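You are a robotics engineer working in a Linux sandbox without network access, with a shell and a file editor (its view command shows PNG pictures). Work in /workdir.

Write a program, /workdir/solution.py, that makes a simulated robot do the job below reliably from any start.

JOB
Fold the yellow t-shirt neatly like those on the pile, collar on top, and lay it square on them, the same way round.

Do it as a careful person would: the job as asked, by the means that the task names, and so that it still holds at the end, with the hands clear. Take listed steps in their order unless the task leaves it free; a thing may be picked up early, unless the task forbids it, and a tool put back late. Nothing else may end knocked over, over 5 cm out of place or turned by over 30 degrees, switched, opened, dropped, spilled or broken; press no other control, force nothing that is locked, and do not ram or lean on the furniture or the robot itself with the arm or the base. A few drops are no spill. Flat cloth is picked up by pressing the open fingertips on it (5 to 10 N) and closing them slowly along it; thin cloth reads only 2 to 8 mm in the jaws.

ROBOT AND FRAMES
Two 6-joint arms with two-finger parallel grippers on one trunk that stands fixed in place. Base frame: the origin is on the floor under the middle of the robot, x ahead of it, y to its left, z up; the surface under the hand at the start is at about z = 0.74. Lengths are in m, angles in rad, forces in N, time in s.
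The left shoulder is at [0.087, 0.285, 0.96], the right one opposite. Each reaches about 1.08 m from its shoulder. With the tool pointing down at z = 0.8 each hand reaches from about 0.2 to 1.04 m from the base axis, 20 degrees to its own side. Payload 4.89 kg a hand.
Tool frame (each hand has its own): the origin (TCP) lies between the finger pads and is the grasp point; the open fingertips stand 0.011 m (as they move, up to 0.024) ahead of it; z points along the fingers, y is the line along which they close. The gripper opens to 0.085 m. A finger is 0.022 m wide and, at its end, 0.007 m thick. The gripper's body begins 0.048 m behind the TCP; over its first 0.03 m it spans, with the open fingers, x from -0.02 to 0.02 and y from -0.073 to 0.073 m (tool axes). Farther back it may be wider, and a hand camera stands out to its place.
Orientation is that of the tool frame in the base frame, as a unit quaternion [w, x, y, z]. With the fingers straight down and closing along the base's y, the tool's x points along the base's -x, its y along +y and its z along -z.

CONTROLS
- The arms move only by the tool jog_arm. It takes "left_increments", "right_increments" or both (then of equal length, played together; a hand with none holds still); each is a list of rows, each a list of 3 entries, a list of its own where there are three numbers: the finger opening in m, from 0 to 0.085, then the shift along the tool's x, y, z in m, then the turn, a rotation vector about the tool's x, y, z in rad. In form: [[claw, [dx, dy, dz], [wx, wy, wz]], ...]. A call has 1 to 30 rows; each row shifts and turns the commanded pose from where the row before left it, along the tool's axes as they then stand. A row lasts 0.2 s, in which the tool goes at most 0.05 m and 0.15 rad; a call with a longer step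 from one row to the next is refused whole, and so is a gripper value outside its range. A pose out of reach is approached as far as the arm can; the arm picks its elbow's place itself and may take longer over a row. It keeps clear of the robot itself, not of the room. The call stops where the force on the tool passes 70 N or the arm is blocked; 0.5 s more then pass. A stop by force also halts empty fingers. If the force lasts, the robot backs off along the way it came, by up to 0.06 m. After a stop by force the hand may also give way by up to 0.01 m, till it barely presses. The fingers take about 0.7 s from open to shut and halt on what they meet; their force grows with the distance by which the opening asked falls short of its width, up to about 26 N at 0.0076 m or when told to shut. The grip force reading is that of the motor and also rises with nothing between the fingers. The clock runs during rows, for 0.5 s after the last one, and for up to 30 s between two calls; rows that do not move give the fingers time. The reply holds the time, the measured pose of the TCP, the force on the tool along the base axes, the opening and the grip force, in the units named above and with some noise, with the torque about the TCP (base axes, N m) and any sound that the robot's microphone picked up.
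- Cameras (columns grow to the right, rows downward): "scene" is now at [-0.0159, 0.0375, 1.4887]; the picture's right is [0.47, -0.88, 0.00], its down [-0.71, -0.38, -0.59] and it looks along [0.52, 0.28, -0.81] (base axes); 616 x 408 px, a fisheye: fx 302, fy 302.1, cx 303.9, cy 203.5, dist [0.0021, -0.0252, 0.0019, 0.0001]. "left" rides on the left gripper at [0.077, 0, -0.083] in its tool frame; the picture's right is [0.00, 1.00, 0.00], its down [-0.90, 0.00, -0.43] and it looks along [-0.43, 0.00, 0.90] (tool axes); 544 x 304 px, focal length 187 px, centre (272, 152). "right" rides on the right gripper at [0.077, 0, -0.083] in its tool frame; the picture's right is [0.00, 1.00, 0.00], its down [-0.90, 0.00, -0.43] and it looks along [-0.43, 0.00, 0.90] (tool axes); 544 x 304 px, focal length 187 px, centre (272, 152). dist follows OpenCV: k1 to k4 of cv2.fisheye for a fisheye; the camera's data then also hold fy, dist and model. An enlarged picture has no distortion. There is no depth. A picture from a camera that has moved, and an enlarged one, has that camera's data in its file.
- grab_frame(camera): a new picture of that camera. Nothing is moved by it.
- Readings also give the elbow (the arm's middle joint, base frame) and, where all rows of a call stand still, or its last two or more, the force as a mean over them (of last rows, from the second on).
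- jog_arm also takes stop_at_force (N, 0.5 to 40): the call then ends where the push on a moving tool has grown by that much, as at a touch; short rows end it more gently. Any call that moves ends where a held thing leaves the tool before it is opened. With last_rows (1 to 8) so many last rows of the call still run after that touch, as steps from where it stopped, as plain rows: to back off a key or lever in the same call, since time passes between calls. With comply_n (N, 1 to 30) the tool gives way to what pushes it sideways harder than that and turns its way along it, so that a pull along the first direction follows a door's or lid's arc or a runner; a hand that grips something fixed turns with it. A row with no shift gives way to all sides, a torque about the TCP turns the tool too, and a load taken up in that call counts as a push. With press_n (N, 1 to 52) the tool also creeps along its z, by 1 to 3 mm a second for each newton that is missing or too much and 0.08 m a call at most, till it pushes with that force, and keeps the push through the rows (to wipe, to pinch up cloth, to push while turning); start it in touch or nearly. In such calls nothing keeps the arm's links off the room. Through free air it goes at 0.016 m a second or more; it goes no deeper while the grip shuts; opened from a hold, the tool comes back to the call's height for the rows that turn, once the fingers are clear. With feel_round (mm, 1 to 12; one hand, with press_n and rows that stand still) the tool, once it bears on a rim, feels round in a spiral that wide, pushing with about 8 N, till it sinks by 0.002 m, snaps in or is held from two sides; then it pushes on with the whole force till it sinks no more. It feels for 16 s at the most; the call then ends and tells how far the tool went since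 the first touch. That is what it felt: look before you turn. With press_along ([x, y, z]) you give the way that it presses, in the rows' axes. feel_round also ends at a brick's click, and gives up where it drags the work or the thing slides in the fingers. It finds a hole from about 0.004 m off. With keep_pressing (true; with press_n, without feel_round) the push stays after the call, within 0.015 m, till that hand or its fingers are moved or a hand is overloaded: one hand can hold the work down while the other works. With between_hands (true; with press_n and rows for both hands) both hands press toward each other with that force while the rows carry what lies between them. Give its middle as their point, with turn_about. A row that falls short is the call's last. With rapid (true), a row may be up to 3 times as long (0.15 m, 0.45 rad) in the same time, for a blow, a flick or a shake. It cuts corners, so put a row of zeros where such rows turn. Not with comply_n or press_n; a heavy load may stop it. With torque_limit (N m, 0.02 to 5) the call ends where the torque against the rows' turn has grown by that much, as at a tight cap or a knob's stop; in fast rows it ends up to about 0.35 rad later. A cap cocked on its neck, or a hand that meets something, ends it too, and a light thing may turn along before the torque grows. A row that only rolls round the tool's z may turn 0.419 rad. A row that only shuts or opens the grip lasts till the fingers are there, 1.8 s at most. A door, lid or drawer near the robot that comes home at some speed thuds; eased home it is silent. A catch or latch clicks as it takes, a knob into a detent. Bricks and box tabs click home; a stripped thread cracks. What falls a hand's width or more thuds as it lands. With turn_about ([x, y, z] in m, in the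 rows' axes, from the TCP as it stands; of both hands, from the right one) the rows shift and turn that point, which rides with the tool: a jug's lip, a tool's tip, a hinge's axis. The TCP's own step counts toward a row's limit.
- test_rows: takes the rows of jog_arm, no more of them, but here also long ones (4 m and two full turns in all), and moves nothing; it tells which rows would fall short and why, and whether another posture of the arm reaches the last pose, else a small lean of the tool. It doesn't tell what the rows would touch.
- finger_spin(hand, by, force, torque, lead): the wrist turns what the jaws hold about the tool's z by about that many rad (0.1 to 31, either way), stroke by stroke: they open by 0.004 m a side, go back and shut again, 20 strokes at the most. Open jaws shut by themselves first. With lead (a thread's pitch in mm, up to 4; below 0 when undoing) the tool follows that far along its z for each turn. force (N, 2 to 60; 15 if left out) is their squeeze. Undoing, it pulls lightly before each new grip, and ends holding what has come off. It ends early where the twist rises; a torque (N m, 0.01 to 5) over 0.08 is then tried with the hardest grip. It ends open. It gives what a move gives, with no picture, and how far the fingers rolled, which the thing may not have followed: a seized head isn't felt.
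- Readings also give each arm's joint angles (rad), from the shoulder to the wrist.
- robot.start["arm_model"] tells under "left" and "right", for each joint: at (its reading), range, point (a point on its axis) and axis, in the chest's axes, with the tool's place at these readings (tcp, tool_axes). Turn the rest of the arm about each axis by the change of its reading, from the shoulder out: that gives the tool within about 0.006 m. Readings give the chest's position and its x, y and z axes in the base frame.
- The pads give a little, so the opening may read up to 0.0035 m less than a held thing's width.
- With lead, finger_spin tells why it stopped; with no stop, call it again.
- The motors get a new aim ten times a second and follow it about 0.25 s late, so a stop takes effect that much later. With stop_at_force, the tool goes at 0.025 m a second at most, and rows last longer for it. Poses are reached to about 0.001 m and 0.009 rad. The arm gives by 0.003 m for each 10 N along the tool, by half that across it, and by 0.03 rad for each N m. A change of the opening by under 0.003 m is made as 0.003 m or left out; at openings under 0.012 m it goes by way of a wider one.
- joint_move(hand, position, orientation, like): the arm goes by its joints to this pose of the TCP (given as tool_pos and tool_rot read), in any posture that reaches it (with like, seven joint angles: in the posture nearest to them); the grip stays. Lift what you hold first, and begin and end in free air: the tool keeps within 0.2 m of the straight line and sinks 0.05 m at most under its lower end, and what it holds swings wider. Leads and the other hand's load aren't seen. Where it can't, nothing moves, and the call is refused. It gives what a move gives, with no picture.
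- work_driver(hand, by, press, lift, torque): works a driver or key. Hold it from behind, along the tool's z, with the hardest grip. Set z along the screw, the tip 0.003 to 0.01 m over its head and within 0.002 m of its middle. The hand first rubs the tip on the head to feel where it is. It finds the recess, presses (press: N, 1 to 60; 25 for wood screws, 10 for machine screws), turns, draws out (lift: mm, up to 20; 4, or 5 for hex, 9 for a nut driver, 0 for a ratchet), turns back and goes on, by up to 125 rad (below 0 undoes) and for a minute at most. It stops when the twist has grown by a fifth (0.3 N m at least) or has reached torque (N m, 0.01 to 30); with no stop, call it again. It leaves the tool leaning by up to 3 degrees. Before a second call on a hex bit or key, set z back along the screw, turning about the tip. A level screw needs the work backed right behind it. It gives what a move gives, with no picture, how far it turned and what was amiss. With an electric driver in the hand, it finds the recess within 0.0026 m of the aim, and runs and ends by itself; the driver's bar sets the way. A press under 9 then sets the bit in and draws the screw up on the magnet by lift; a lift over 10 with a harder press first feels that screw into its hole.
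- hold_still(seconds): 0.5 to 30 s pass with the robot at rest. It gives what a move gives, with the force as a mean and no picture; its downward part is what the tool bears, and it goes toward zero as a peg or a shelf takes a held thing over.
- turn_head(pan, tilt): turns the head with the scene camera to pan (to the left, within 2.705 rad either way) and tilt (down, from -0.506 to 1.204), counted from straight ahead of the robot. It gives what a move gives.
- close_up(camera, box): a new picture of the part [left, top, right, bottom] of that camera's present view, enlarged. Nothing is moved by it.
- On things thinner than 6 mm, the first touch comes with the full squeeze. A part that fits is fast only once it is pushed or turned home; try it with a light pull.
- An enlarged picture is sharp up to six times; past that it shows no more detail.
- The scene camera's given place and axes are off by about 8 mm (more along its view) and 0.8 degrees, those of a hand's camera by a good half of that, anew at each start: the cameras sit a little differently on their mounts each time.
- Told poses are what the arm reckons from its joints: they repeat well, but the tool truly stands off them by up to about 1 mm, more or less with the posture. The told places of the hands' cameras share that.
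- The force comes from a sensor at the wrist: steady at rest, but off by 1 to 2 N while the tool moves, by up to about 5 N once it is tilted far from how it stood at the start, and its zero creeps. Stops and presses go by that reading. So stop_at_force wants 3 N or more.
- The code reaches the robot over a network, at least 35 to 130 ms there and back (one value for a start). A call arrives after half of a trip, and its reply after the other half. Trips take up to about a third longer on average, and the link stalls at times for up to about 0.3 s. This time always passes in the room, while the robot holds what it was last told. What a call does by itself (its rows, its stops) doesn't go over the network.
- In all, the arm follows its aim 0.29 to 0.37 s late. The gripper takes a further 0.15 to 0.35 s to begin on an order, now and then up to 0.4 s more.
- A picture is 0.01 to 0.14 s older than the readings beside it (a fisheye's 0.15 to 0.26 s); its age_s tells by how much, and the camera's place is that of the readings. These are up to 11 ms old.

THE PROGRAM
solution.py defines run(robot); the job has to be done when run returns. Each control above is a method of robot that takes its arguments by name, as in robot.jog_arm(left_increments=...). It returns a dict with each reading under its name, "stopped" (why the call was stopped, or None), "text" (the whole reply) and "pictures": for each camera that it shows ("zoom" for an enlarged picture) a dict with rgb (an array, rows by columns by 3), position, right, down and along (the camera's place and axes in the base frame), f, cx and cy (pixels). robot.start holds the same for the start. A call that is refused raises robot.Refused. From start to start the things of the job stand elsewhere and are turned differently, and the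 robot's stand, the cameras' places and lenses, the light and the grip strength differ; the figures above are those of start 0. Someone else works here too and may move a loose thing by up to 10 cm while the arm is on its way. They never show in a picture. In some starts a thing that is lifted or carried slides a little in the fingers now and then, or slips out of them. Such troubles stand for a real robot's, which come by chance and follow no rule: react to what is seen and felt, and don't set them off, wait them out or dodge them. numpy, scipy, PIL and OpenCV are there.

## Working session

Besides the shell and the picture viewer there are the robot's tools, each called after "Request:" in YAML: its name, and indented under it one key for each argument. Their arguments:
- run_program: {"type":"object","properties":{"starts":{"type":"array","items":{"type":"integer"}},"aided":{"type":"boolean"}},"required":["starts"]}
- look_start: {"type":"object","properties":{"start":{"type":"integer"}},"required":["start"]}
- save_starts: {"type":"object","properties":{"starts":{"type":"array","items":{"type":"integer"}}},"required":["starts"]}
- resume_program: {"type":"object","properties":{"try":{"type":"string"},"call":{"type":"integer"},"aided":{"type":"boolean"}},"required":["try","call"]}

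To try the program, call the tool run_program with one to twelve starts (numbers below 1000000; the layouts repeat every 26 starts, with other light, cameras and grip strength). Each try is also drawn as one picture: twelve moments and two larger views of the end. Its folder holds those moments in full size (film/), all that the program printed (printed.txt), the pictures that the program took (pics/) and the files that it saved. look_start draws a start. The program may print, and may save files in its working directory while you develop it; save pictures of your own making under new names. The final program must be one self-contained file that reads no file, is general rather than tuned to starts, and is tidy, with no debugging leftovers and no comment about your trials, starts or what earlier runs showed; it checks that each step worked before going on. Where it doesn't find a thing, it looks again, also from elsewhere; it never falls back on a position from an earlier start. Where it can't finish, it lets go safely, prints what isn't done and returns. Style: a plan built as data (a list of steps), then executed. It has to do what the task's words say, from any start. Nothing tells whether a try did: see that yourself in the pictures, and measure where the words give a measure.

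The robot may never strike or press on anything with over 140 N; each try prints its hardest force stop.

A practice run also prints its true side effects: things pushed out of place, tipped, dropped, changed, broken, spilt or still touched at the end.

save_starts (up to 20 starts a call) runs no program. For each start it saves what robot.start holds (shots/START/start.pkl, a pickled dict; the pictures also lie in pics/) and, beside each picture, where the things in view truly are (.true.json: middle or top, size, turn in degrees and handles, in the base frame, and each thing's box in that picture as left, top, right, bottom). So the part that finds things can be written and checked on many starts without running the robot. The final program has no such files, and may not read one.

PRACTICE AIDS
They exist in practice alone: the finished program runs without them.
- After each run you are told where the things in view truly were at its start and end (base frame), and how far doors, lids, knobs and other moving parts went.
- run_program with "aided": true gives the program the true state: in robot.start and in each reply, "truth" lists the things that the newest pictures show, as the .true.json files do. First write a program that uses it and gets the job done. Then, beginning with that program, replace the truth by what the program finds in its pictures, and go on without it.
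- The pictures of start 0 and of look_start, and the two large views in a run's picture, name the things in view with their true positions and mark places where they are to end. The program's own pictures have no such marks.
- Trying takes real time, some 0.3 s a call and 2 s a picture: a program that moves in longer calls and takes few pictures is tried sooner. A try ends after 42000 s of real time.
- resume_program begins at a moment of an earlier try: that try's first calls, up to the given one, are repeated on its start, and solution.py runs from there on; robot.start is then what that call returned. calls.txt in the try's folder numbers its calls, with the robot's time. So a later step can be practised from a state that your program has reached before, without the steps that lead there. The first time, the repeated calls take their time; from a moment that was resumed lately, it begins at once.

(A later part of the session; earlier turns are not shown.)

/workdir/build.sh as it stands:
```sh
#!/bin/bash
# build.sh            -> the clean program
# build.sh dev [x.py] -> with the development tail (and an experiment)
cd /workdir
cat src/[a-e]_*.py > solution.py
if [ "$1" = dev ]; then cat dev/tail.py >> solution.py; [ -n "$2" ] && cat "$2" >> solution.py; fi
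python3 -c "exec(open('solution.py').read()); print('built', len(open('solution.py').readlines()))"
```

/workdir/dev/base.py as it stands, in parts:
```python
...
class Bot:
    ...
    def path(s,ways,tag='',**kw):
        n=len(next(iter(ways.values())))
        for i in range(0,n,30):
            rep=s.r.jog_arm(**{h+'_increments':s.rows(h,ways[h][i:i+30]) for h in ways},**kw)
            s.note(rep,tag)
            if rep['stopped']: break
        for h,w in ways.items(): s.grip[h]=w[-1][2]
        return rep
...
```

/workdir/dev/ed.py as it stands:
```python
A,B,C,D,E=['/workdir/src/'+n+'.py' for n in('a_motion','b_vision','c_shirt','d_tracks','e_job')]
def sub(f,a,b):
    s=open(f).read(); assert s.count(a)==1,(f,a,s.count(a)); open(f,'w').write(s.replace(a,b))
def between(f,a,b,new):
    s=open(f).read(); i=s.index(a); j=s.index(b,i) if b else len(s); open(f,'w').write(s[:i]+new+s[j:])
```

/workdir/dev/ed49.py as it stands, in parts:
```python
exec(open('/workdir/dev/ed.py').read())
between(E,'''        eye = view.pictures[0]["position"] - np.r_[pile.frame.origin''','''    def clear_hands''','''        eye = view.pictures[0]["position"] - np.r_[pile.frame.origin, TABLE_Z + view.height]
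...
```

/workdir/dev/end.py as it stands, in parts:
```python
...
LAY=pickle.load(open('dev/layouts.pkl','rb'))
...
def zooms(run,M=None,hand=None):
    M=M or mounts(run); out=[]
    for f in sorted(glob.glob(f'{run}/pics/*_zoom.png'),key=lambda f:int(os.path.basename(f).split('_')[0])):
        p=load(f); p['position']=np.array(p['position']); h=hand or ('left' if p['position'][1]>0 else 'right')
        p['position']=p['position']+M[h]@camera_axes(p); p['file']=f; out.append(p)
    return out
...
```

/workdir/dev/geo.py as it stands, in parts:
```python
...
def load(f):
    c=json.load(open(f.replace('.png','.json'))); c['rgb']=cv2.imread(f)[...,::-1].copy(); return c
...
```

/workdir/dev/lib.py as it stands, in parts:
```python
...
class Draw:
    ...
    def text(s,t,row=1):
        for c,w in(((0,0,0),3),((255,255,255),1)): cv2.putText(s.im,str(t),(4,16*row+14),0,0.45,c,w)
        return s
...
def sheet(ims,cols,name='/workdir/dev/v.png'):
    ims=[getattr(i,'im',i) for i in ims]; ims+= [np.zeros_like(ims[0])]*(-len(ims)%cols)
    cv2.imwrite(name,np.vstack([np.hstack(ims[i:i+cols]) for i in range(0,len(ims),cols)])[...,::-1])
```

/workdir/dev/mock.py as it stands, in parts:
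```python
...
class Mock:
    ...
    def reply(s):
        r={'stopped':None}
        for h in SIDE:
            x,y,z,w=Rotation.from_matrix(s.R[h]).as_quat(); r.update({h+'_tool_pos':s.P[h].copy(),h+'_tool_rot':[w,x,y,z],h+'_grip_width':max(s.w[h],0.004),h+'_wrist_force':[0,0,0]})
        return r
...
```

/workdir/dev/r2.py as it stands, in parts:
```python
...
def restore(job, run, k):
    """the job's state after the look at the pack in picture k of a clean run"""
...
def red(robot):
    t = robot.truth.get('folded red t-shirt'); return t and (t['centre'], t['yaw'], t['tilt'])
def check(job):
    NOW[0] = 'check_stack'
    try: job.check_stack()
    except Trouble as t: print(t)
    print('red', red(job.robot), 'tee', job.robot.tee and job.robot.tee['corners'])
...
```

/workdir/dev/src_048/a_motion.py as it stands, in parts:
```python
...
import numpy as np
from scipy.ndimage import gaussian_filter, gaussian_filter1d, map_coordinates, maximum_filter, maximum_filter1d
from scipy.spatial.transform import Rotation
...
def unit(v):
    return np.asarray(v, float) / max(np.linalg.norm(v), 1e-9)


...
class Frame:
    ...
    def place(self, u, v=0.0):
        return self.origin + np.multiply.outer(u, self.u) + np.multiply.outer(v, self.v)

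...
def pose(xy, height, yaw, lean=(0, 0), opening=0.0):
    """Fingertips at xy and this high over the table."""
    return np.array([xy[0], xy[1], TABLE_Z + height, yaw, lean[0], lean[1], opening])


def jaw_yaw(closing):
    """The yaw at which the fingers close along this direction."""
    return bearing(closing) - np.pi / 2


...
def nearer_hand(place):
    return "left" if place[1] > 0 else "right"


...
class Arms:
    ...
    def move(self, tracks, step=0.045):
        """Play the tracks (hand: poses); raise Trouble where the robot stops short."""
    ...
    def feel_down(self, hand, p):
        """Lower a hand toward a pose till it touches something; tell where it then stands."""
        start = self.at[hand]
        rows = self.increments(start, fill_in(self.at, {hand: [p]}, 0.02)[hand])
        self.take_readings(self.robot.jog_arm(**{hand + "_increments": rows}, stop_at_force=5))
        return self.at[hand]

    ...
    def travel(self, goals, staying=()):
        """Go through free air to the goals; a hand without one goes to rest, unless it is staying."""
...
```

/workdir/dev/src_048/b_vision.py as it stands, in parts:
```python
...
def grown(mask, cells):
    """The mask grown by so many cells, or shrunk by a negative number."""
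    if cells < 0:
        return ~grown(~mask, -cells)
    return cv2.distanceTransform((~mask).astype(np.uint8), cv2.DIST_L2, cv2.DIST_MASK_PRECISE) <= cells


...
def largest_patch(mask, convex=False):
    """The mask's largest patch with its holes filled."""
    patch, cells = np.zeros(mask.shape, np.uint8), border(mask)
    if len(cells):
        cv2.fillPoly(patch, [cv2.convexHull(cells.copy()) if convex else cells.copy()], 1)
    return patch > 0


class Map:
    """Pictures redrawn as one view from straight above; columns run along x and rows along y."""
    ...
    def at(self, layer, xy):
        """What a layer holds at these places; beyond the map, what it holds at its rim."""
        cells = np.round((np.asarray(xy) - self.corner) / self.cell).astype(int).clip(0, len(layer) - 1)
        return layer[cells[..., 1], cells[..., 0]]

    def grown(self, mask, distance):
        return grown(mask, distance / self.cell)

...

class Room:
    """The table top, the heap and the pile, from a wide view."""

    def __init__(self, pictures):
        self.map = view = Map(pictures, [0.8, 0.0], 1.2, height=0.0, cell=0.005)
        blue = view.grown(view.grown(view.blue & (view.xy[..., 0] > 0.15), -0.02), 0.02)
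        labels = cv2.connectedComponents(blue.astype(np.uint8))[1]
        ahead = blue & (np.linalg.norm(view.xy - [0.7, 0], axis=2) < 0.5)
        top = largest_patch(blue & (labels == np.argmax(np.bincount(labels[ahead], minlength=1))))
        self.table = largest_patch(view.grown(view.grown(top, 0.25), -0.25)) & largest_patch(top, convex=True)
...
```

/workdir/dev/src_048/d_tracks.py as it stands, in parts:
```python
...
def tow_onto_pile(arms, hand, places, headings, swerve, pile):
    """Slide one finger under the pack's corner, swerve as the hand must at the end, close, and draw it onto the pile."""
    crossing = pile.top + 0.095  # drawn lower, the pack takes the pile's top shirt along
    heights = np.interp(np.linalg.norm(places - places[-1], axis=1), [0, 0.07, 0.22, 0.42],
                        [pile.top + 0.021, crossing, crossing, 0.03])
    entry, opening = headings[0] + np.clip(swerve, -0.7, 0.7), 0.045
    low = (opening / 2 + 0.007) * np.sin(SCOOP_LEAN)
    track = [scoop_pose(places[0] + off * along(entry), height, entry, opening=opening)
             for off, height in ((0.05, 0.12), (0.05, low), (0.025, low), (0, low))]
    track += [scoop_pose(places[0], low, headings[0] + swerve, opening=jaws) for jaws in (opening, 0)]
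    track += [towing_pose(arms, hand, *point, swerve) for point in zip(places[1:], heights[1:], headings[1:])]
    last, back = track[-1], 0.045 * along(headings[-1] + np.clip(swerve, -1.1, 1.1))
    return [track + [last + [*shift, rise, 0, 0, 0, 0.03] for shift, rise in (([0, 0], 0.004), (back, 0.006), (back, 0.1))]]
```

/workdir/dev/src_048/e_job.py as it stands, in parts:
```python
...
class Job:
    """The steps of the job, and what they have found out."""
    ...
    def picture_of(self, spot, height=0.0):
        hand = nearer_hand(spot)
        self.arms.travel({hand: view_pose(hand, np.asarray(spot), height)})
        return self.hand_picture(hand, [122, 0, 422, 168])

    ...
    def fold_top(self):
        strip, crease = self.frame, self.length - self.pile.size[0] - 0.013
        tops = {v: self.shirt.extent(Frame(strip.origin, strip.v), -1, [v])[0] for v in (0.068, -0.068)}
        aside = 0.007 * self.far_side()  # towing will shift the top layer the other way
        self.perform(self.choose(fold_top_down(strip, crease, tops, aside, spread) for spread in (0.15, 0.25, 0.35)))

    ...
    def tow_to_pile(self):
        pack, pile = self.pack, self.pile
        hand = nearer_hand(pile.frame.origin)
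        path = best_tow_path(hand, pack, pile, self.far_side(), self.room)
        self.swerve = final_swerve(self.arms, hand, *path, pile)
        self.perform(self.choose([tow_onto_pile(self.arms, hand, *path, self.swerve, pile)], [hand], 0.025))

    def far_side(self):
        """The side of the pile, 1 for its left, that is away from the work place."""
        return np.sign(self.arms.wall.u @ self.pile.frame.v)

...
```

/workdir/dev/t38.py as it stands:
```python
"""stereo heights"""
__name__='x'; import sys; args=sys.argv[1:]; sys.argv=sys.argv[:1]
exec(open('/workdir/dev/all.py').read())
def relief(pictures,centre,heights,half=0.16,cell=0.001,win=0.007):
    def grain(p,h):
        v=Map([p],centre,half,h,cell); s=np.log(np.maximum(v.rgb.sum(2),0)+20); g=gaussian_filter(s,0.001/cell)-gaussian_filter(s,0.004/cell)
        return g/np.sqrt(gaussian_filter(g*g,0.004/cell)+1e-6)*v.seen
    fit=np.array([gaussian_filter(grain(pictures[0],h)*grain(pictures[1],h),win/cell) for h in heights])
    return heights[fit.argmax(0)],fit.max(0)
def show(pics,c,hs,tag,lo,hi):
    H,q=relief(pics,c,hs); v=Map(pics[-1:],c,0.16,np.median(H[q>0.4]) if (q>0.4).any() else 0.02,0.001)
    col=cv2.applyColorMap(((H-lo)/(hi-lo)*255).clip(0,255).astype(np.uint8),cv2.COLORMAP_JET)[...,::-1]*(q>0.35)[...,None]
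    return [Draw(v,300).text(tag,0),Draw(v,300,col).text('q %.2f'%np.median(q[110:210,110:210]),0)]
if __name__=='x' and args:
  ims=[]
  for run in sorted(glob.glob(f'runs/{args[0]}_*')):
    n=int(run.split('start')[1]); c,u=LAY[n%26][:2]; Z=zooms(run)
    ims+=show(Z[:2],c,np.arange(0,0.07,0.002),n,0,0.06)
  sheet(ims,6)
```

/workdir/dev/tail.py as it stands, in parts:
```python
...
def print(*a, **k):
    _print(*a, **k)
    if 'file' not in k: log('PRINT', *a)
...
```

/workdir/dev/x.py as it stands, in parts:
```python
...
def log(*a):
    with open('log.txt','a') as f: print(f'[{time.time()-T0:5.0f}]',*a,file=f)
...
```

View /workdir/dev/v.png

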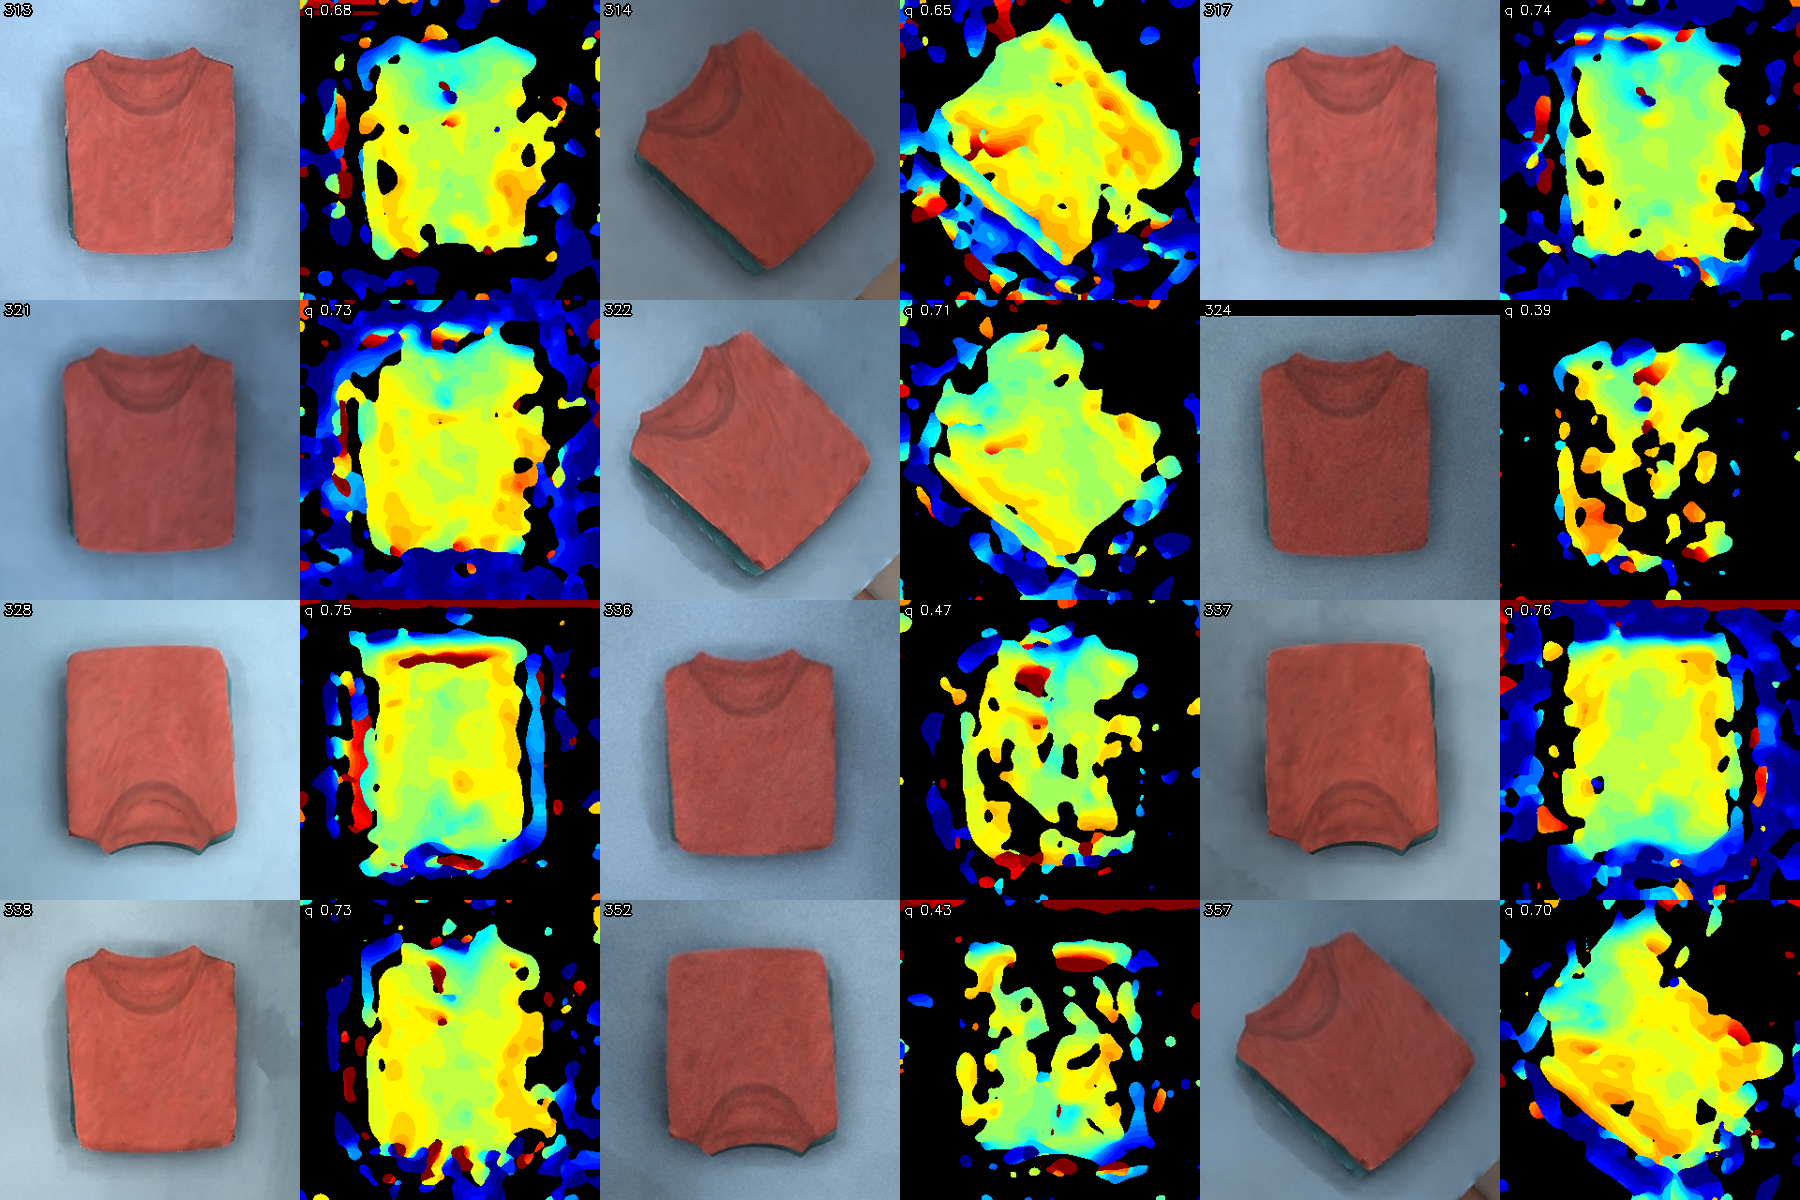

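```bash
cd /workdir; grep -h "^\[.*LOOK" runs/047_start312/log.txt runs/046_start312/log.txt | tail -3; cat $(ls shots/*/pics/*scene.true.json | head -1) | head -c 1800; echo; ls runs/048_start322 runs/048_start322/film; tail -22 runs/048_start357/calls.txt | cut -c1-150
```

```text
[  226] LOOK 9 call 31 area 0.041 {'name': 'yellow t-shirt', 'centre': [0.683, -0.515, 0.794], 'corners': [[0.581, -0.422, 0.8], [0.591, -0.614, 0.794], [0.784, -0.606, 0.807], [0.792, -0.431, 0.785]], 'top_z': 0.817, 'own_corners': [[0.765, -0.449, 0.789], [0.77, -0.561, 0.792], [0.711, -0.492, 0.79], [0.702, -0.561, 0.79]], 'lies_open': 0.3, 'neck': [0.799, -0.52, 0.783]}
[  171] LOOK 9 call 31 area 0.041 {'name': 'yellow t-shirt', 'centre': [0.685, -0.51, 0.794], 'corners': [[0.581, -0.419, 0.798], [0.594, -0.611, 0.794], [0.787, -0.6, 0.806], [0.792, -0.425, 0.786]], 'top_z': 0.817, 'own_corners': [[0.767, -0.443, 0.789], [0.773, -0.555, 0.791], [0.712, -0.486, 0.79], [0.705, -0.556, 0.79]], 'lies_open': 0.29, 'neck': [0.801, -0.514, 0.783]}
{"time_s": 0.0, "things": [{"name": "yellow t-shirt", "centre": [0.766, 0.18, 0.774], "corners": [[0.664, 0.196, 0.743], [0.754, 0.087, 0.759], [0.86, 0.169, 0.793], [0.735, 0.287, 0.759]], "top_z": 0.855, "own_corners": [[0.749, 0.148, 0.741], [0.75, 0.207, 0.741], [0.722, 0.27, 0.741], [0.817, 0.136, 0.741]], "lies_open": 0.18, "neck": [0.763, 0.211, 0.803], "box": [341, 125, 396, 176]}]}
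runs/048_start322:
calls.txt
film
film.png
pics
printed.txt
solution.py

runs/048_start322/film:
00_0s.png
01_19s.png
02_64s.png
03_89s.png
04_133s.png
05_174s.png
06_239s.png
07_298s.png
08_429s.png
09_540s.png
10_709s.png
11_771s.png
105 242.0 s close_up
106 244.0 s jog_arm
107 244.0 s close_up
108 248.5 s jog_arm
109 248.6 s close_up
110 251.2 s jog_arm
111 256.1 s jog_arm
112 259.8 s jog_arm
113 259.9 s close_up
114 263.8 s jog_arm
115 263.8 s close_up
116 269.5 s jog_arm
117 269.5 s close_up
118 274.2 s jog_arm
119 280.9 s jog_arm
120 286.9 s jog_arm
121 290.9 s jog_arm
122 292.7 s jog_arm
123 294.1 s jog_arm
124 295.9 s jog_arm
125 296.0 s close_up
126 299.7 s jog_arm
```

```bash
cd /workdir; ls runs/047_start312/pics | head -8; ls runs/048_start322/pics | tail -5; cat runs/048_start322/pics/367_zoom.json; echo; for f in runs/0[34]*/log.txt; do l=$(grep -h "LOOK" $f | tail -1 | grep -o "'centre': \[[^]]*\]\|'top_z': [0-9.]*" | tr '\n' ' '); [ -n "$l" ] && echo $f $l; done | tail -70
```

```text
120_zoom.json
120_zoom.png
122_zoom.json
122_zoom.png
128_scene.json
128_scene.png
129_zoom.json
129_zoom.png
356_zoom.png
358_zoom.json
358_zoom.png
367_zoom.json
367_zoom.png
{"position": [0.8731, -0.5517, 1.1559], "right": [0.0193, 0.9975, -0.0683], "down": [0.6283, 0.0411, 0.7768], "along": [0.7777, -0.0579, -0.6259], "f": 338.1, "cx": 272.0, "cy": 275.0, "age_s": 0.042}
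runs/030_start28/log.txt 'centre': [1.119, -0.644, 0.792] 'top_z': 0.819
runs/031_start28/log.txt 'centre': [1.119, -0.652, 0.794] 'top_z': 0.824
runs/032_start52/log.txt 'centre': [0.682, -0.519, 0.794] 'top_z': 0.818
runs/032_start54/log.txt 'centre': [0.646, -0.092, 0.756] 'top_z': 0.788
runs/032_start58/log.txt 'centre': [0.667, 0.021, 0.754] 'top_z': 0.777
runs/032_start59/log.txt 'centre': [0.687, 0.293, 0.76] 'top_z': 0.794
runs/032_start60/log.txt 'centre': [0.653, 0.076, 0.744] 'top_z': 0.771
runs/032_start61/log.txt 'centre': [0.64, -0.715, 0.793] 'top_z': 0.818
runs/032_start64/log.txt 'centre': [0.699, -0.16, 0.744] 'top_z': 0.762
runs/032_start66/log.txt 'centre': [0.818, 0.72, 0.793] 'top_z': 0.813
runs/032_start68/log.txt 'centre': [0.583, 0.089, 0.746] 'top_z': 0.768
runs/032_start69/log.txt 'centre': [0.487, -0.622, 0.793] 'top_z': 0.817
runs/032_start71/log.txt 'centre': [1.136, -0.445, 0.796] 'top_z': 0.828
runs/032_start75/log.txt 'centre': [0.579, -0.108, 0.748] 'top_z': 0.772
runs/036_start78/log.txt 'centre': [0.686, -0.51, 0.793] 'top_z': 0.823
runs/036_start79/log.txt 'centre': [0.426, -0.664, 0.794] 'top_z': 0.819
runs/036_start80/log.txt 'centre': [1.121, -0.656, 0.795] 'top_z': 0.827
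runs/036_start82/log.txt 'centre': [0.471, -0.761, 0.794] 'top_z': 0.822
runs/036_start84/log.txt 'centre': [0.477, -0.66, 0.793] 'top_z': 0.818
runs/036_start85/log.txt 'centre': [0.72, 0.148, 0.756] 'top_z': 0.804
runs/036_start86/log.txt 'centre': [1.048, -0.054, 0.755] 'top_z': 0.78
runs/036_start87/log.txt 'centre': [0.624, -0.714, 0.794] 'top_z': 0.818
runs/036_start90/log.txt 'centre': [0.671, -0.903, 0.792] 'top_z': 0.816
runs/036_start92/log.txt 'centre': [0.82, 0.719, 0.793] 'top_z': 0.816
runs/036_start94/log.txt 'centre': [0.82, 0.618, 0.793] 'top_z': 0.815
runs/036_start98/log.txt 'centre': [0.638, -0.714, 0.793] 'top_z': 0.816
runs/038_start80/log.txt 'centre': [1.117, -0.655, 0.794] 'top_z': 0.82
runs/039_start80/log.txt 'centre': [1.114, -0.65, 0.793] 'top_z': 0.816
runs/043_start278/log.txt 'centre': [0.477, -0.672, 0.795] 'top_z': 0.816
runs/045_start312/log.txt 'centre': [0.685, -0.514, 0.793] 'top_z': 0.815
runs/046_start312/log.txt 'centre': [0.685, -0.51, 0.794] 'top_z': 0.817
runs/047_start312/log.txt 'centre': [0.683, -0.515, 0.794] 'top_z': 0.817
```

```bash
cd /workdir; diff solution.py dev/solution_048.py && echo same; diff -r src dev/src_048 && echo src-same; ls runs | tail -3; for f in runs/03[26]*/log.txt runs/043*/log.txt; do grep -h "LOOK" $f | grep -o "'centre': \[[^]]*\]\|'top_z': [0-9.]*\|'lies_open': [0-9.]*" | paste - - - | awk -v f=$f '{o=$NF; if (o>0.24 && o<0.34) print f, $0}' | tail -2; done
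```

```text
same
src-same
048_start338
048_start352
048_start357
runs/032_start52/log.txt 'centre': [0.851, -0.006, 0.754]	'top_z': 0.78	'lies_open': 0.25
runs/032_start52/log.txt 'centre': [0.682, -0.519, 0.794]	'top_z': 0.818	'lies_open': 0.27
runs/032_start54/log.txt 'centre': [0.853, 0.158, 0.755]	'top_z': 0.805	'lies_open': 0.33
runs/032_start58/log.txt 'centre': [0.667, 0.021, 0.754]	'top_z': 0.777	'lies_open': 0.27
runs/032_start59/log.txt 'centre': [0.661, 0.285, 0.756]	'top_z': 0.789	'lies_open': 0.32
runs/032_start59/log.txt 'centre': [0.687, 0.293, 0.76]	'top_z': 0.794	'lies_open': 0.31
runs/032_start60/log.txt 'centre': [0.761, 0.136, 0.752]	'top_z': 0.782	'lies_open': 0.33
runs/032_start60/log.txt 'centre': [0.779, 0.123, 0.752]	'top_z': 0.781	'lies_open': 0.33
runs/032_start61/log.txt 'centre': [0.758, 0.007, 0.753]	'top_z': 0.781	'lies_open': 0.28
runs/032_start61/log.txt 'centre': [0.64, -0.715, 0.793]	'top_z': 0.818	'lies_open': 0.28
runs/032_start64/log.txt 'centre': [0.691, -0.17, 0.755]	'top_z': 0.782	'lies_open': 0.32
runs/032_start66/log.txt 'centre': [0.471, -0.027, 0.753]	'top_z': 0.782	'lies_open': 0.28
runs/032_start66/log.txt 'centre': [0.818, 0.72, 0.793]	'top_z': 0.813	'lies_open': 0.27
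runs/032_start68/log.txt 'centre': [0.577, 0.083, 0.758]	'top_z': 0.796	'lies_open': 0.31
runs/032_start69/log.txt 'centre': [0.665, 0.016, 0.753]	'top_z': 0.782	'lies_open': 0.26
runs/032_start69/log.txt 'centre': [0.487, -0.622, 0.793]	'top_z': 0.817	'lies_open': 0.28
runs/032_start71/log.txt 'centre': [0.775, 0.188, 0.754]	'top_z': 0.785	'lies_open': 0.28
runs/032_start71/log.txt 'centre': [1.136, -0.445, 0.796]	'top_z': 0.828	'lies_open': 0.28
runs/036_start78/log.txt 'centre': [0.837, -0.027, 0.754]	'top_z': 0.79	'lies_open': 0.28
runs/036_start78/log.txt 'centre': [0.686, -0.51, 0.793]	'top_z': 0.823	'lies_open': 0.29
runs/036_start79/log.txt 'centre': [0.643, 0.008, 0.754]	'top_z': 0.796	'lies_open': 0.28
runs/036_start79/log.txt 'centre': [0.426, -0.664, 0.794]	'top_z': 0.819	'lies_open': 0.29
runs/036_start80/log.txt 'centre': [0.744, -0.045, 0.753]	'top_z': 0.782	'lies_open': 0.28
runs/036_start80/log.txt 'centre': [1.121, -0.656, 0.795]	'top_z': 0.827	'lies_open': 0.27
runs/036_start82/log.txt 'centre': [0.656, 0.018, 0.754]	'top_z': 0.792	'lies_open': 0.27
runs/036_start82/log.txt 'centre': [0.471, -0.761, 0.794]	'top_z': 0.822	'lies_open': 0.27
runs/036_start84/log.txt 'centre': [0.669, -0.022, 0.753]	'top_z': 0.78	'lies_open': 0.28
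runs/036_start84/log.txt 'centre': [0.477, -0.66, 0.793]	'top_z': 0.818	'lies_open': 0.28
runs/036_start85/log.txt 'centre': [0.708, 0.154, 0.757]	'top_z': 0.791	'lies_open': 0.31
runs/036_start85/log.txt 'centre': [0.73, 0.117, 0.759]	'top_z': 0.788	'lies_open': 0.31
runs/036_start86/log.txt 'centre': [0.742, 0.045, 0.755]	'top_z': 0.783	'lies_open': 0.26
runs/036_start86/log.txt 'centre': [1.048, -0.054, 0.755]	'top_z': 0.78	'lies_open': 0.26
runs/036_start87/log.txt 'centre': [0.786, -0.016, 0.753]	'top_z': 0.782	'lies_open': 0.27
runs/036_start87/log.txt 'centre': [0.624, -0.714, 0.794]	'top_z': 0.818	'lies_open': 0.27
runs/036_start90/log.txt 'centre': [0.818, -0.1, 0.753]	'top_z': 0.778	'lies_open': 0.28
runs/036_start90/log.txt 'centre': [0.671, -0.903, 0.792]	'top_z': 0.816	'lies_open': 0.28
runs/036_start92/log.txt 'centre': [0.501, -0.015, 0.752]	'top_z': 0.777	'lies_open': 0.28
runs/036_start92/log.txt 'centre': [0.82, 0.719, 0.793]	'top_z': 0.816	'lies_open': 0.29
runs/036_start94/log.txt 'centre': [0.486, -0.027, 0.753]	'top_z': 0.777	'lies_open': 0.28
runs/036_start94/log.txt 'centre': [0.82, 0.618, 0.793]	'top_z': 0.815	'lies_open': 0.29
runs/036_start98/log.txt 'centre': [0.79, -0.005, 0.753]	'top_z': 0.786	'lies_open': 0.26
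runs/036_start98/log.txt 'centre': [0.638, -0.714, 0.793]	'top_z': 0.816	'lies_open': 0.26
runs/043_start278/log.txt 'centre': [0.702, -0.004, 0.754]	'top_z': 0.778	'lies_open': 0.25
runs/043_start278/log.txt 'centre': [0.477, -0.672, 0.795]	'top_z': 0.816	'lies_open': 0.26
```

```bash
cd /workdir; cat > dev/r2b.py <<'E'
def pair(job, tag, spot, h):
    NOW[0] = tag
    aside = spot + 0.14 * unit([0, -spot[1]])
    pics = [job.picture_of(s, h) for s in (aside, spot)]
    with open(f'pair_{tag}.pkl', 'wb') as f: pickle.dump(dict(pictures=pics, spot=spot, h=h, tee=job.robot.tee), f)
    print(tag, job.robot.tee['top_z'], job.robot.tee['centre'], job.robot.tee['corners'], red(job.robot))
def pat(job, frame, floor, spots):
    arms = job.arms; hand = nearer_hand(frame.origin); yaw = jaw_yaw(frame.v)
    arms.travel({hand: pose(frame.place(*spots[0]), floor + 0.14, yaw, (0, 0), 0.06)})
    for s in spots:
        arms.move({hand: [pose(frame.place(*s), floor + 0.05, yaw, (0, 0), 0.06)]})
        e = arms.feel_down(hand, pose(frame.place(*s), floor - 0.002, yaw, (0, 0), 0.06)).copy()
        print('pat', s, e[2], arms.reply[hand + '_wrist_force'])
        arms.move({hand: [pose(frame.place(*s), floor + 0.05, yaw, (0, 0), 0.06)]})
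    arms.move({hand: [pose(frame.place(*s), floor + 0.14, yaw, (0, 0), 0.06)]})
def main(robot):
    job = Job(robot); restore(job, '044', 118)
    pair(job, 'pack', job.pack.frame.origin, 0.0)
    job.tow_to_pile(); pile = job.pile
    pair(job, 'stack', pile.frame.origin, pile.top)
    pat(job, pile.frame, pile.top, [(-0.09, 0.04), (-0.09, -0.04), (0.0, -0.04), (0.0, 0.04), (0.04, 0.0)])
    pair(job, 'patted', pile.frame.origin, pile.top)
    check(job)
E
./build.sh dev dev/r2.py
```

```text
built 1576
```

Request:
resume_program:
  try: "044_start312"
  call: 92
  aided: true

```text
start 312: the program ran to its end; ended at 271 s after 35 calls; force stops 0; side effects: none; picture: runs/049_start312/film.png
truly, at the start (base frame, m): yellow t-shirt middle [0.766, 0.18, 0.774], its own corners (two of the hem, then the upper outer ends) [[0.749, 0.148, 0.741], [0.75, 0.207, 0.741], [0.722, 0.27, 0.741], [0.817, 0.136, 0.741]], the middle of its top edge [0.763, 0.211, 0.803], 18% lying open
truly, at the end (base frame, m): yellow t-shirt middle [0.663, -0.532, 0.792], its own corners (two of the hem, then the upper outer ends) [[0.746, -0.466, 0.789], [0.75, -0.578, 0.793], [0.693, -0.502, 0.791], [0.681, -0.576, 0.79]], the middle of its top edge [0.78, -0.539, 0.783], 30% lying open; folded red t-shirt middle [0.695, -0.515, 0.771], turned -89.0 degrees; folded teal t-shirt middle [0.705, -0.511, 0.75], turned -91.0 degrees
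pack 0.777 [0.863, -0.024, 0.753] [[0.757, -0.105, 0.758], [0.96, -0.12, 0.763], [0.98, 0.04, 0.741], [0.776, 0.083, 0.763]] None
stack 0.817 [0.663, -0.532, 0.793] [[0.561, -0.438, 0.8], [0.569, -0.629, 0.78], [0.762, -0.625, 0.805], [0.738, -0.412, 0.789]] ([0.695, -0.515, 0.771], -89.0, 0)
pat (-0.09, 0.04) 0.7816011995369787 [0.5, 0.3, 3.1]
pat (-0.09, -0.04) 0.7845009597648576 [-0.2, 0.3, 3.5]
pat (0.0, -0.04) 0.7858004318855503 [-0.5, -0.1, 3.2]
pat (0.0, 0.04) 0.7847006238321891 [-0.3, 0.2, 3.5]
pat (0.04, 0.0) 0.7853000479826303 [-0.5, -0.3, 4.1]
patted 0.815 [0.663, -0.532, 0.792] [[0.562, -0.441, 0.797], [0.569, -0.629, 0.776], [0.762, -0.624, 0.809], [0.738, -0.412, 0.789]] ([0.695, -0.515, 0.771], -89.0, 0)
Offset [-0.021 -0.009  0.047  0.227  0.204  0.874  0.029]
the shirt is off the pile's edges
red ([0.695, -0.515, 0.771], -89.0, 0) tee [[0.562, -0.441, 0.797], [0.569, -0.629, 0.776], [0.762, -0.624, 0.809], [0.738, -0.412, 0.789]]
```

```bash
cd /workdir; cut -c1-220 runs/049_start312/log.txt | head -24; echo; grep -v PRINT runs/047_start312/log.txt | cut -c1-200 | tail -22; ls runs/049_start312
```

```text
[  766] COLLAR {'frame': (array([ 0.982, -0.037]), array([ 0.999, -0.032])), 'face_up': 1.0, 'odds': 3.079}
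[  766] PACK {'frame': (array([ 0.873, -0.019]), array([ 0.998, -0.055])), 'length': 0.221, 'width': 0.196, 'sticking_out': 0.003, 'fill': 0.933, 'off_centre': -0.011, 'beyond_collar': -0.013}
[  769]   #1 t=214.3 l:[0.839 0.135 1.112] F[0.4, -0.1, 0.3] w0.0853 r:[ 0.36  -0.309  1.023] F[1.0, 0.3, 0.0] w0.0853 
[  773]   #3 t=218.5 l:[0.361 0.309 1.023] F[0.6, -0.9, 0.7] w0.0853 r:[ 0.824 -0.045  1.11 ] F[0.1, 0.2, 0.6] w0.0853 
[  773] PRINT pack 0.777 [0.863, -0.024, 0.753] [[0.757, -0.105, 0.758], [0.96, -0.12, 0.763], [0.98, 0.04, 0.741], [0.776, 0.083, 0.763]] None
[  773] PERFORM {'right': array([ 0.736, -0.119,  0.763, -1.055,  0.783,  0.444,  0.045])}
[  776]   #5 t=222.5 l:[0.361 0.309 1.024] F[0.3, 0.3, 0.8] w0.0853 r:[ 0.72  -0.127  0.874] F[-0.9, 0.2, 0.6] w0.0452 
[  791]   #7 t=225.6 l:[0.361 0.309 1.024] F[0.4, 0.0, 0.6] w0.0853 r:[ 0.764 -0.104  0.778] F[-0.8, 0.4, 1.1] w0.0055 
[  857]   #8 t=232.2 l:[0.361 0.308 1.024] F[0.4, 0.1, 0.5] w0.0853 r:[ 0.735 -0.518  0.888] F[-0.6, 0.5, 0.3] w0.0053 
[  893]   #9 t=235.3 l:[0.361 0.309 1.024] F[0.5, -0.2, 0.4] w0.0853 r:[ 0.546 -0.638  0.914] F[0.0, 0.8, 0.1] w0.0305 
[  896]   #10 t=238.2 l:[0.361 0.309 1.024] F[0.9, -0.7, 0.5] w0.0853 r:[ 0.692 -0.373  1.153] F[0.7, 0.6, 0.3] w0.0853 
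[  898]   #12 t=239.8 l:[0.361 0.309 1.024] F[0.6, -1.0, 0.8] w0.0853 r:[ 0.693 -0.513  1.151] F[0.6, -0.1, 0.3] w0.0853 
[  898] PRINT stack 0.817 [0.663, -0.532, 0.793] [[0.561, -0.438, 0.8], [0.569, -0.629, 0.78], [0.762, -0.625, 0.805], [0.738, -0.412, 0.789]] ([0.695, -0.515, 0.771], -89.0, 0)
[  899]   #14 t=241.7 l:[0.36  0.309 1.024] F[0.8, -1.1, 0.4] w0.0853 r:[ 0.602 -0.476  0.942] F[0.1, -0.2, 0.8] w0.0605 
[  900]   #15 t=242.8 l:[0.361 0.309 1.024] F[0.1, -0.2, 0.9] w0.0853 r:[ 0.603 -0.476  0.852] F[0.3, 0.3, 0.8] w0.0605 
[  921]   #16 t=245.7 l:[0.36  0.309 1.024] F[0.0, 0.0, 0.6] w0.0853 r:[ 0.603 -0.476  0.806] F[0.5, 0.3, 3.1] w0.0605 stopped in row 3 (right hand): the force on the tool changed by as much as was asked; the commanded p
[  921] PRINT pat (-0.09, 0.04) 0.7816011995369787 [0.5, 0.3, 3.1]
[  932]   #17 t=246.8 l:[0.36  0.309 1.024] F[0.0, -0.1, 0.6] w0.0853 r:[ 0.601 -0.477  0.851] F[0.5, 0.0, -0.2] w0.0605 
[  933]   #18 t=247.9 l:[0.361 0.309 1.024] F[0.9, 0.7, 0.2] w0.0853 r:[ 0.605 -0.556  0.852] F[0.5, -0.3, 0.7] w0.0605 
[  950]   #19 t=250.7 l:[0.36  0.309 1.024] F[0.1, 0.4, -0.4] w0.0853 r:[ 0.605 -0.556  0.808] F[-0.2, 0.3, 3.5] w0.0605 stopped in row 3 (right hand): the force on the tool changed by as much as was asked; the commanded
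[  950] PRINT pat (-0.09, -0.04) 0.7845009597648576 [-0.2, 0.3, 3.5]
[  959]   #20 t=251.6 l:[0.361 0.309 1.024] F[0.3, -0.4, 0.4] w0.0853 r:[ 0.604 -0.556  0.852] F[0.4, 0.6, 0.5] w0.0605 
[  961]   #21 t=252.8 l:[0.36  0.309 1.024] F[0.6, 0.6, 0.7] w0.0853 r:[ 0.695 -0.553  0.852] F[0.4, -0.3, 0.3] w0.0605 
[  981]   #22 t=255.6 l:[0.361 0.309 1.024] F[0.6, 0.0, 0.3] w0.0853 r:[ 0.695 -0.554  0.81 ] F[-0.5, -0.1, 3.2] w0.0607 stopped in row 3 (right hand): the force on the tool changed by as much as was asked; the commanded

[    1] PACK {'frame': (array([ 0.873, -0.019]), array([ 0.998, -0.055])), 'length': 0.221, 'width': 0.196, 'sticking_out': 0.003, 'fill': 0.933, 'off_centre': 0.001, 'beyond_collar': -0.013}
[    1] PERFORM {'right': array([ 0.736, -0.119,  0.763, -1.055,  0.783,  0.444,  0.045])}
[    4]   #1 t=212.9 l:[0.361 0.312 1.024] F[0.5, -0.8, 0.4] w0.0253 r:[ 0.72  -0.128  0.875] F[-0.4, 1.0, 1.1] w0.0452 
[   28]   #3 t=216.8 l:[0.361 0.312 1.024] F[0.5, -0.8, 0.0] w0.0253 r:[ 0.763 -0.103  0.778] F[-1.0, 0.7, 1.3] w0.0055 
[   91]   #5 t=223.7 l:[0.361 0.312 1.024] F[0.3, -0.1, 0.4] w0.0253 r:[ 0.903 -0.391  0.804] F[-0.6, -0.4, -0.1] w0.0055 
[  100]   #6 t=224.8 l:[0.361 0.312 1.024] F[0.2, 0.1, 0.6] w0.0253 r:[ 0.858 -0.43   0.837] F[-0.9, -0.4, 0.0] w0.0055 
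[  118]   #9 t=226.9 l:[0.361 0.312 1.024] F[0.6, -0.4, 0.3] w0.0253 r:[ 0.81  -0.467  0.871] F[-0.3, -0.5, 0.2] w0.0055 
[  131]   #12 t=228.3 l:[0.361 0.312 1.024] F[0.3, 0.3, 0.6] w0.0253 r:[ 0.76  -0.499  0.899] F[-0.2, 0.0, 0.2] w0.0053 
[  146]   #15 t=229.5 l:[0.361 0.312 1.024] F[0.9, -0.4, 1.0] w0.0253 r:[ 0.707 -0.533  0.9  ] F[-0.1, 0.2, 0.1] w0.0053 
[  169]   #18 t=231.6 l:[0.361 0.312 1.024] F[0.7, -0.1, 0.7] w0.0253 r:[ 0.656 -0.563  0.899] F[-0.5, 0.3, 0.3] w0.0053 
[  189]   #21 t=233.0 l:[0.361 0.312 1.024] F[0.9, -0.4, 0.8] w0.0253 r:[ 0.604 -0.592  0.848] F[-0.1, 1.0, 0.9] w0.0053 
[  212]   #24 t=235.1 l:[0.361 0.312 1.024] F[0.5, -0.5, 0.3] w0.0253 r:[ 0.583 -0.612  0.819] F[-0.8, 0.2, 0.8] w0.0305 
[  222]   #27 t=236.9 l:[0.361 0.312 1.024] F[1.2, -0.2, 0.6] w0.0253 r:[ 0.544 -0.637  0.915] F[-1.1, 0.3, 0.0] w0.0305 
[  226]   #30 t=240.0 l:[0.361 0.312 1.024] F[1.1, 0.4, -0.5] w0.0253 r:[ 0.694 -0.513  1.152] F[0.1, 0.1, 0.1] w0.0853 
[  226] LOOK 9 call 31 area 0.041 {'name': 'yellow t-shirt', 'centre': [0.683, -0.515, 0.794], 'corners': [[0.581, -0.422, 0.8], [0.591, -0.614, 0.794], [0.784, -0.606, 0.807], [0.792, -0.431, 0.785]]
[  226] PACK {'frame': (array([ 0.691, -0.509]), array([0.999, 0.052])), 'length': 0.224, 'width': 0.195, 'sticking_out': 0.004, 'fill': 0.922, 'off_centre': -0.004, 'beyond_collar': -0.008}
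calls.txt
film
film.png
log.txt
look01_check_stack.pkl
pair_pack.pkl
pair_patted.pkl
pair_stack.pkl
pics
printed.txt
solution.py
v01_check_stack.png
```

```bash
cd /workdir; cat > dev/t39.py <<'E'
import sys; A_=sys.argv[1:]; sys.argv=sys.argv[:1]
exec(open('/workdir/dev/t38.py').read())
ims=[]
for f in A_:
    d=pickle.load(open(f,'rb')); ims+=show(d['pictures'],d['spot'],d['h']+np.arange(-0.01,0.06,0.002),os.path.basename(f)+' top %.0f'%(1e3*(d['tee']['top_z']-0.74-d['h'])),d['h']-0.005,d['h']+0.045)
sheet(ims,6)
E
python3 dev/t39.py runs/049_start312/pair_{pack,stack,patted}.pkl
```

```text
(no output)
```

View /workdir/dev/v.png

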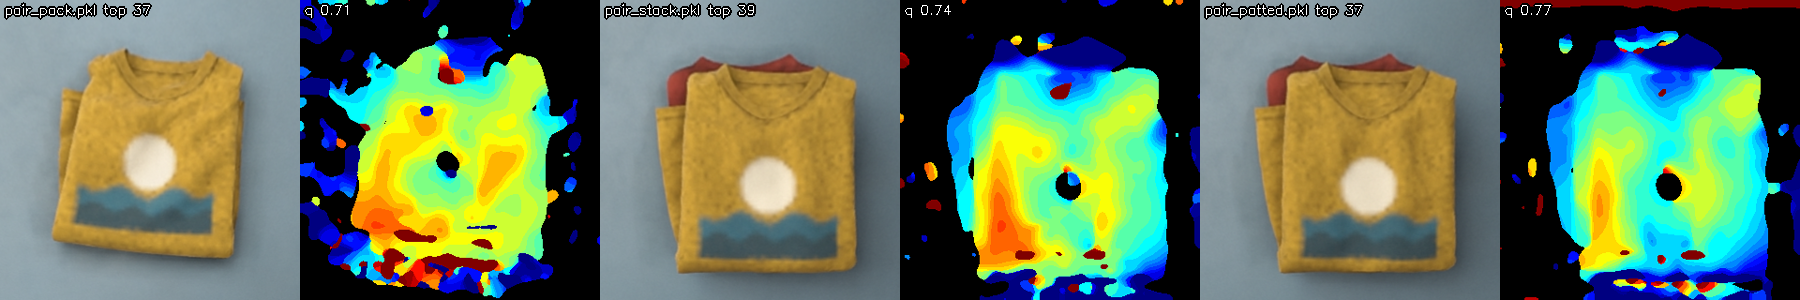

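```bash
cd /workdir; cat > dev/ed50.py <<'E'
exec(open('/workdir/dev/ed.py').read())
sub(D,'[pile.top + 0.021, crossing, crossing, 0.03]','[pile.top + 0.024, crossing, crossing, 0.03]')
sub(D,'(([0, 0], 0.004), (back, 0.006), (back, 0.1))','(([0, 0], 0), (back, 0.003), (back, 0.1))')
sub(E,'aside = 0.007 * self.far_side()','aside = 0.003 * self.far_side()')
sub(B,'''class Room:
''','''def highest_lump(pictures, mask_at, centre, floor):
    """The place and height of the highest lump of cloth over a floor, by where its grain matches in two pictures."""
    def grain(view):
        shade = np.log(np.maximum(view.rgb.sum(2), 0) + 20)
        fine = gaussian_filter(shade, 0.7) - gaussian_filter(shade, 2.7)
        return view.seen * fine / np.sqrt(gaussian_filter(fine ** 2, 2.7) + 1e-6)

    heights, matches = np.arange(0, 0.07, 0.002), []
    for height in heights:
        first, second = (Map([picture], centre, 0.16, floor + height) for picture in pictures)
        matches.append(gaussian_filter(grain(first) * grain(second), 4.5))
    sure = mask_at(first.xy) & (np.ptp(matches, axis=0) > 0.6) & (np.max(matches, 0) > 0.45)
    relief = gaussian_filter(median_filter(sure * heights[np.argmax(matches, 0)], 11), 2)
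    return first.xy.reshape(-1, 2)[np.argmax(relief)], relief.max(), relief, sure * heights[np.argmax(matches, 0)], first


class Room:
''')
sub(A,'from scipy.ndimage import gaussian_filter, gaussian_filter1d, map_coordinates, maximum_filter, maximum_filter1d','from scipy.ndimage import (gaussian_filter, gaussian_filter1d, map_coordinates, maximum_filter, maximum_filter1d,\n                           median_filter)')
E
python3 dev/ed50.py; ./build.sh; cat > dev/t40.py <<'E'
__name__='x'; import sys; args=sys.argv[1:]; sys.argv=sys.argv[:1]
exec(open('/workdir/dev/all.py').read())
import time
ims=[]
def jet(H): return cv2.applyColorMap((H/0.05*255).clip(0,255).astype(np.uint8),cv2.COLORMAP_JET)[...,::-1]*(H>0)[...,None]
def one(pics,c,floor,tag,colour):
    v=Map(pics[-1:],c,0.3,floor+0.018); m=v.grown(largest_patch(getattr(v,colour),convex=True),-0.008)
    place,h,rel,raw,w=highest_lump(pics,lambda xy:v.at(m,xy),c,floor)
    print(tag,'%.0f'%(1e3*h),'sure %.2f'%((raw>0).sum()/v.at(m,w.xy).sum()))
    ims.extend([Draw(Map(pics[-1:],c,0.16,floor+0.018),200).text(tag,0),Draw(w,200,jet(raw)),Draw(w,200,jet(rel)).dot(place,(255,255,255)).text('%.0f'%(1e3*h),0)])
for a in args:
    if a.endswith('pkl'):
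        d=pickle.load(open(a,'rb')); one(d['pictures'],d['spot'],d['h'],os.path.basename(a)[5:-4]+' true %.0f'%(1e3*(d['tee']['top_z']-0.74-d['h'])),'yellow')
    else:
        for run in sorted(glob.glob(f'runs/{a}_*')):
            n=int(run.split('start')[1]); one(zooms(run)[:2],LAY[n%26][0],0.015,str(n),'red')
sheet(ims,9)
E
time python3 dev/t40.py runs/049_start312/pair_{pack,stack,patted}.pkl 048
```

```text
built 1467
pack true 37 34 sure 0.78
stack true 39 36 sure 0.80
patted true 37 30 sure 0.81
313 26 sure 0.79
314 35 sure 0.84
317 24 sure 0.78
321 29 sure 0.84
322 26 sure 0.86
324 29 sure 0.26
328 57 sure 0.85
336 60 sure 0.38
337 58 sure 0.84
338 26 sure 0.82
352 56 sure 0.31
357 37 sure 0.82
real	0m18.256s
user	0m16.924s
sys	0m0.742s
```

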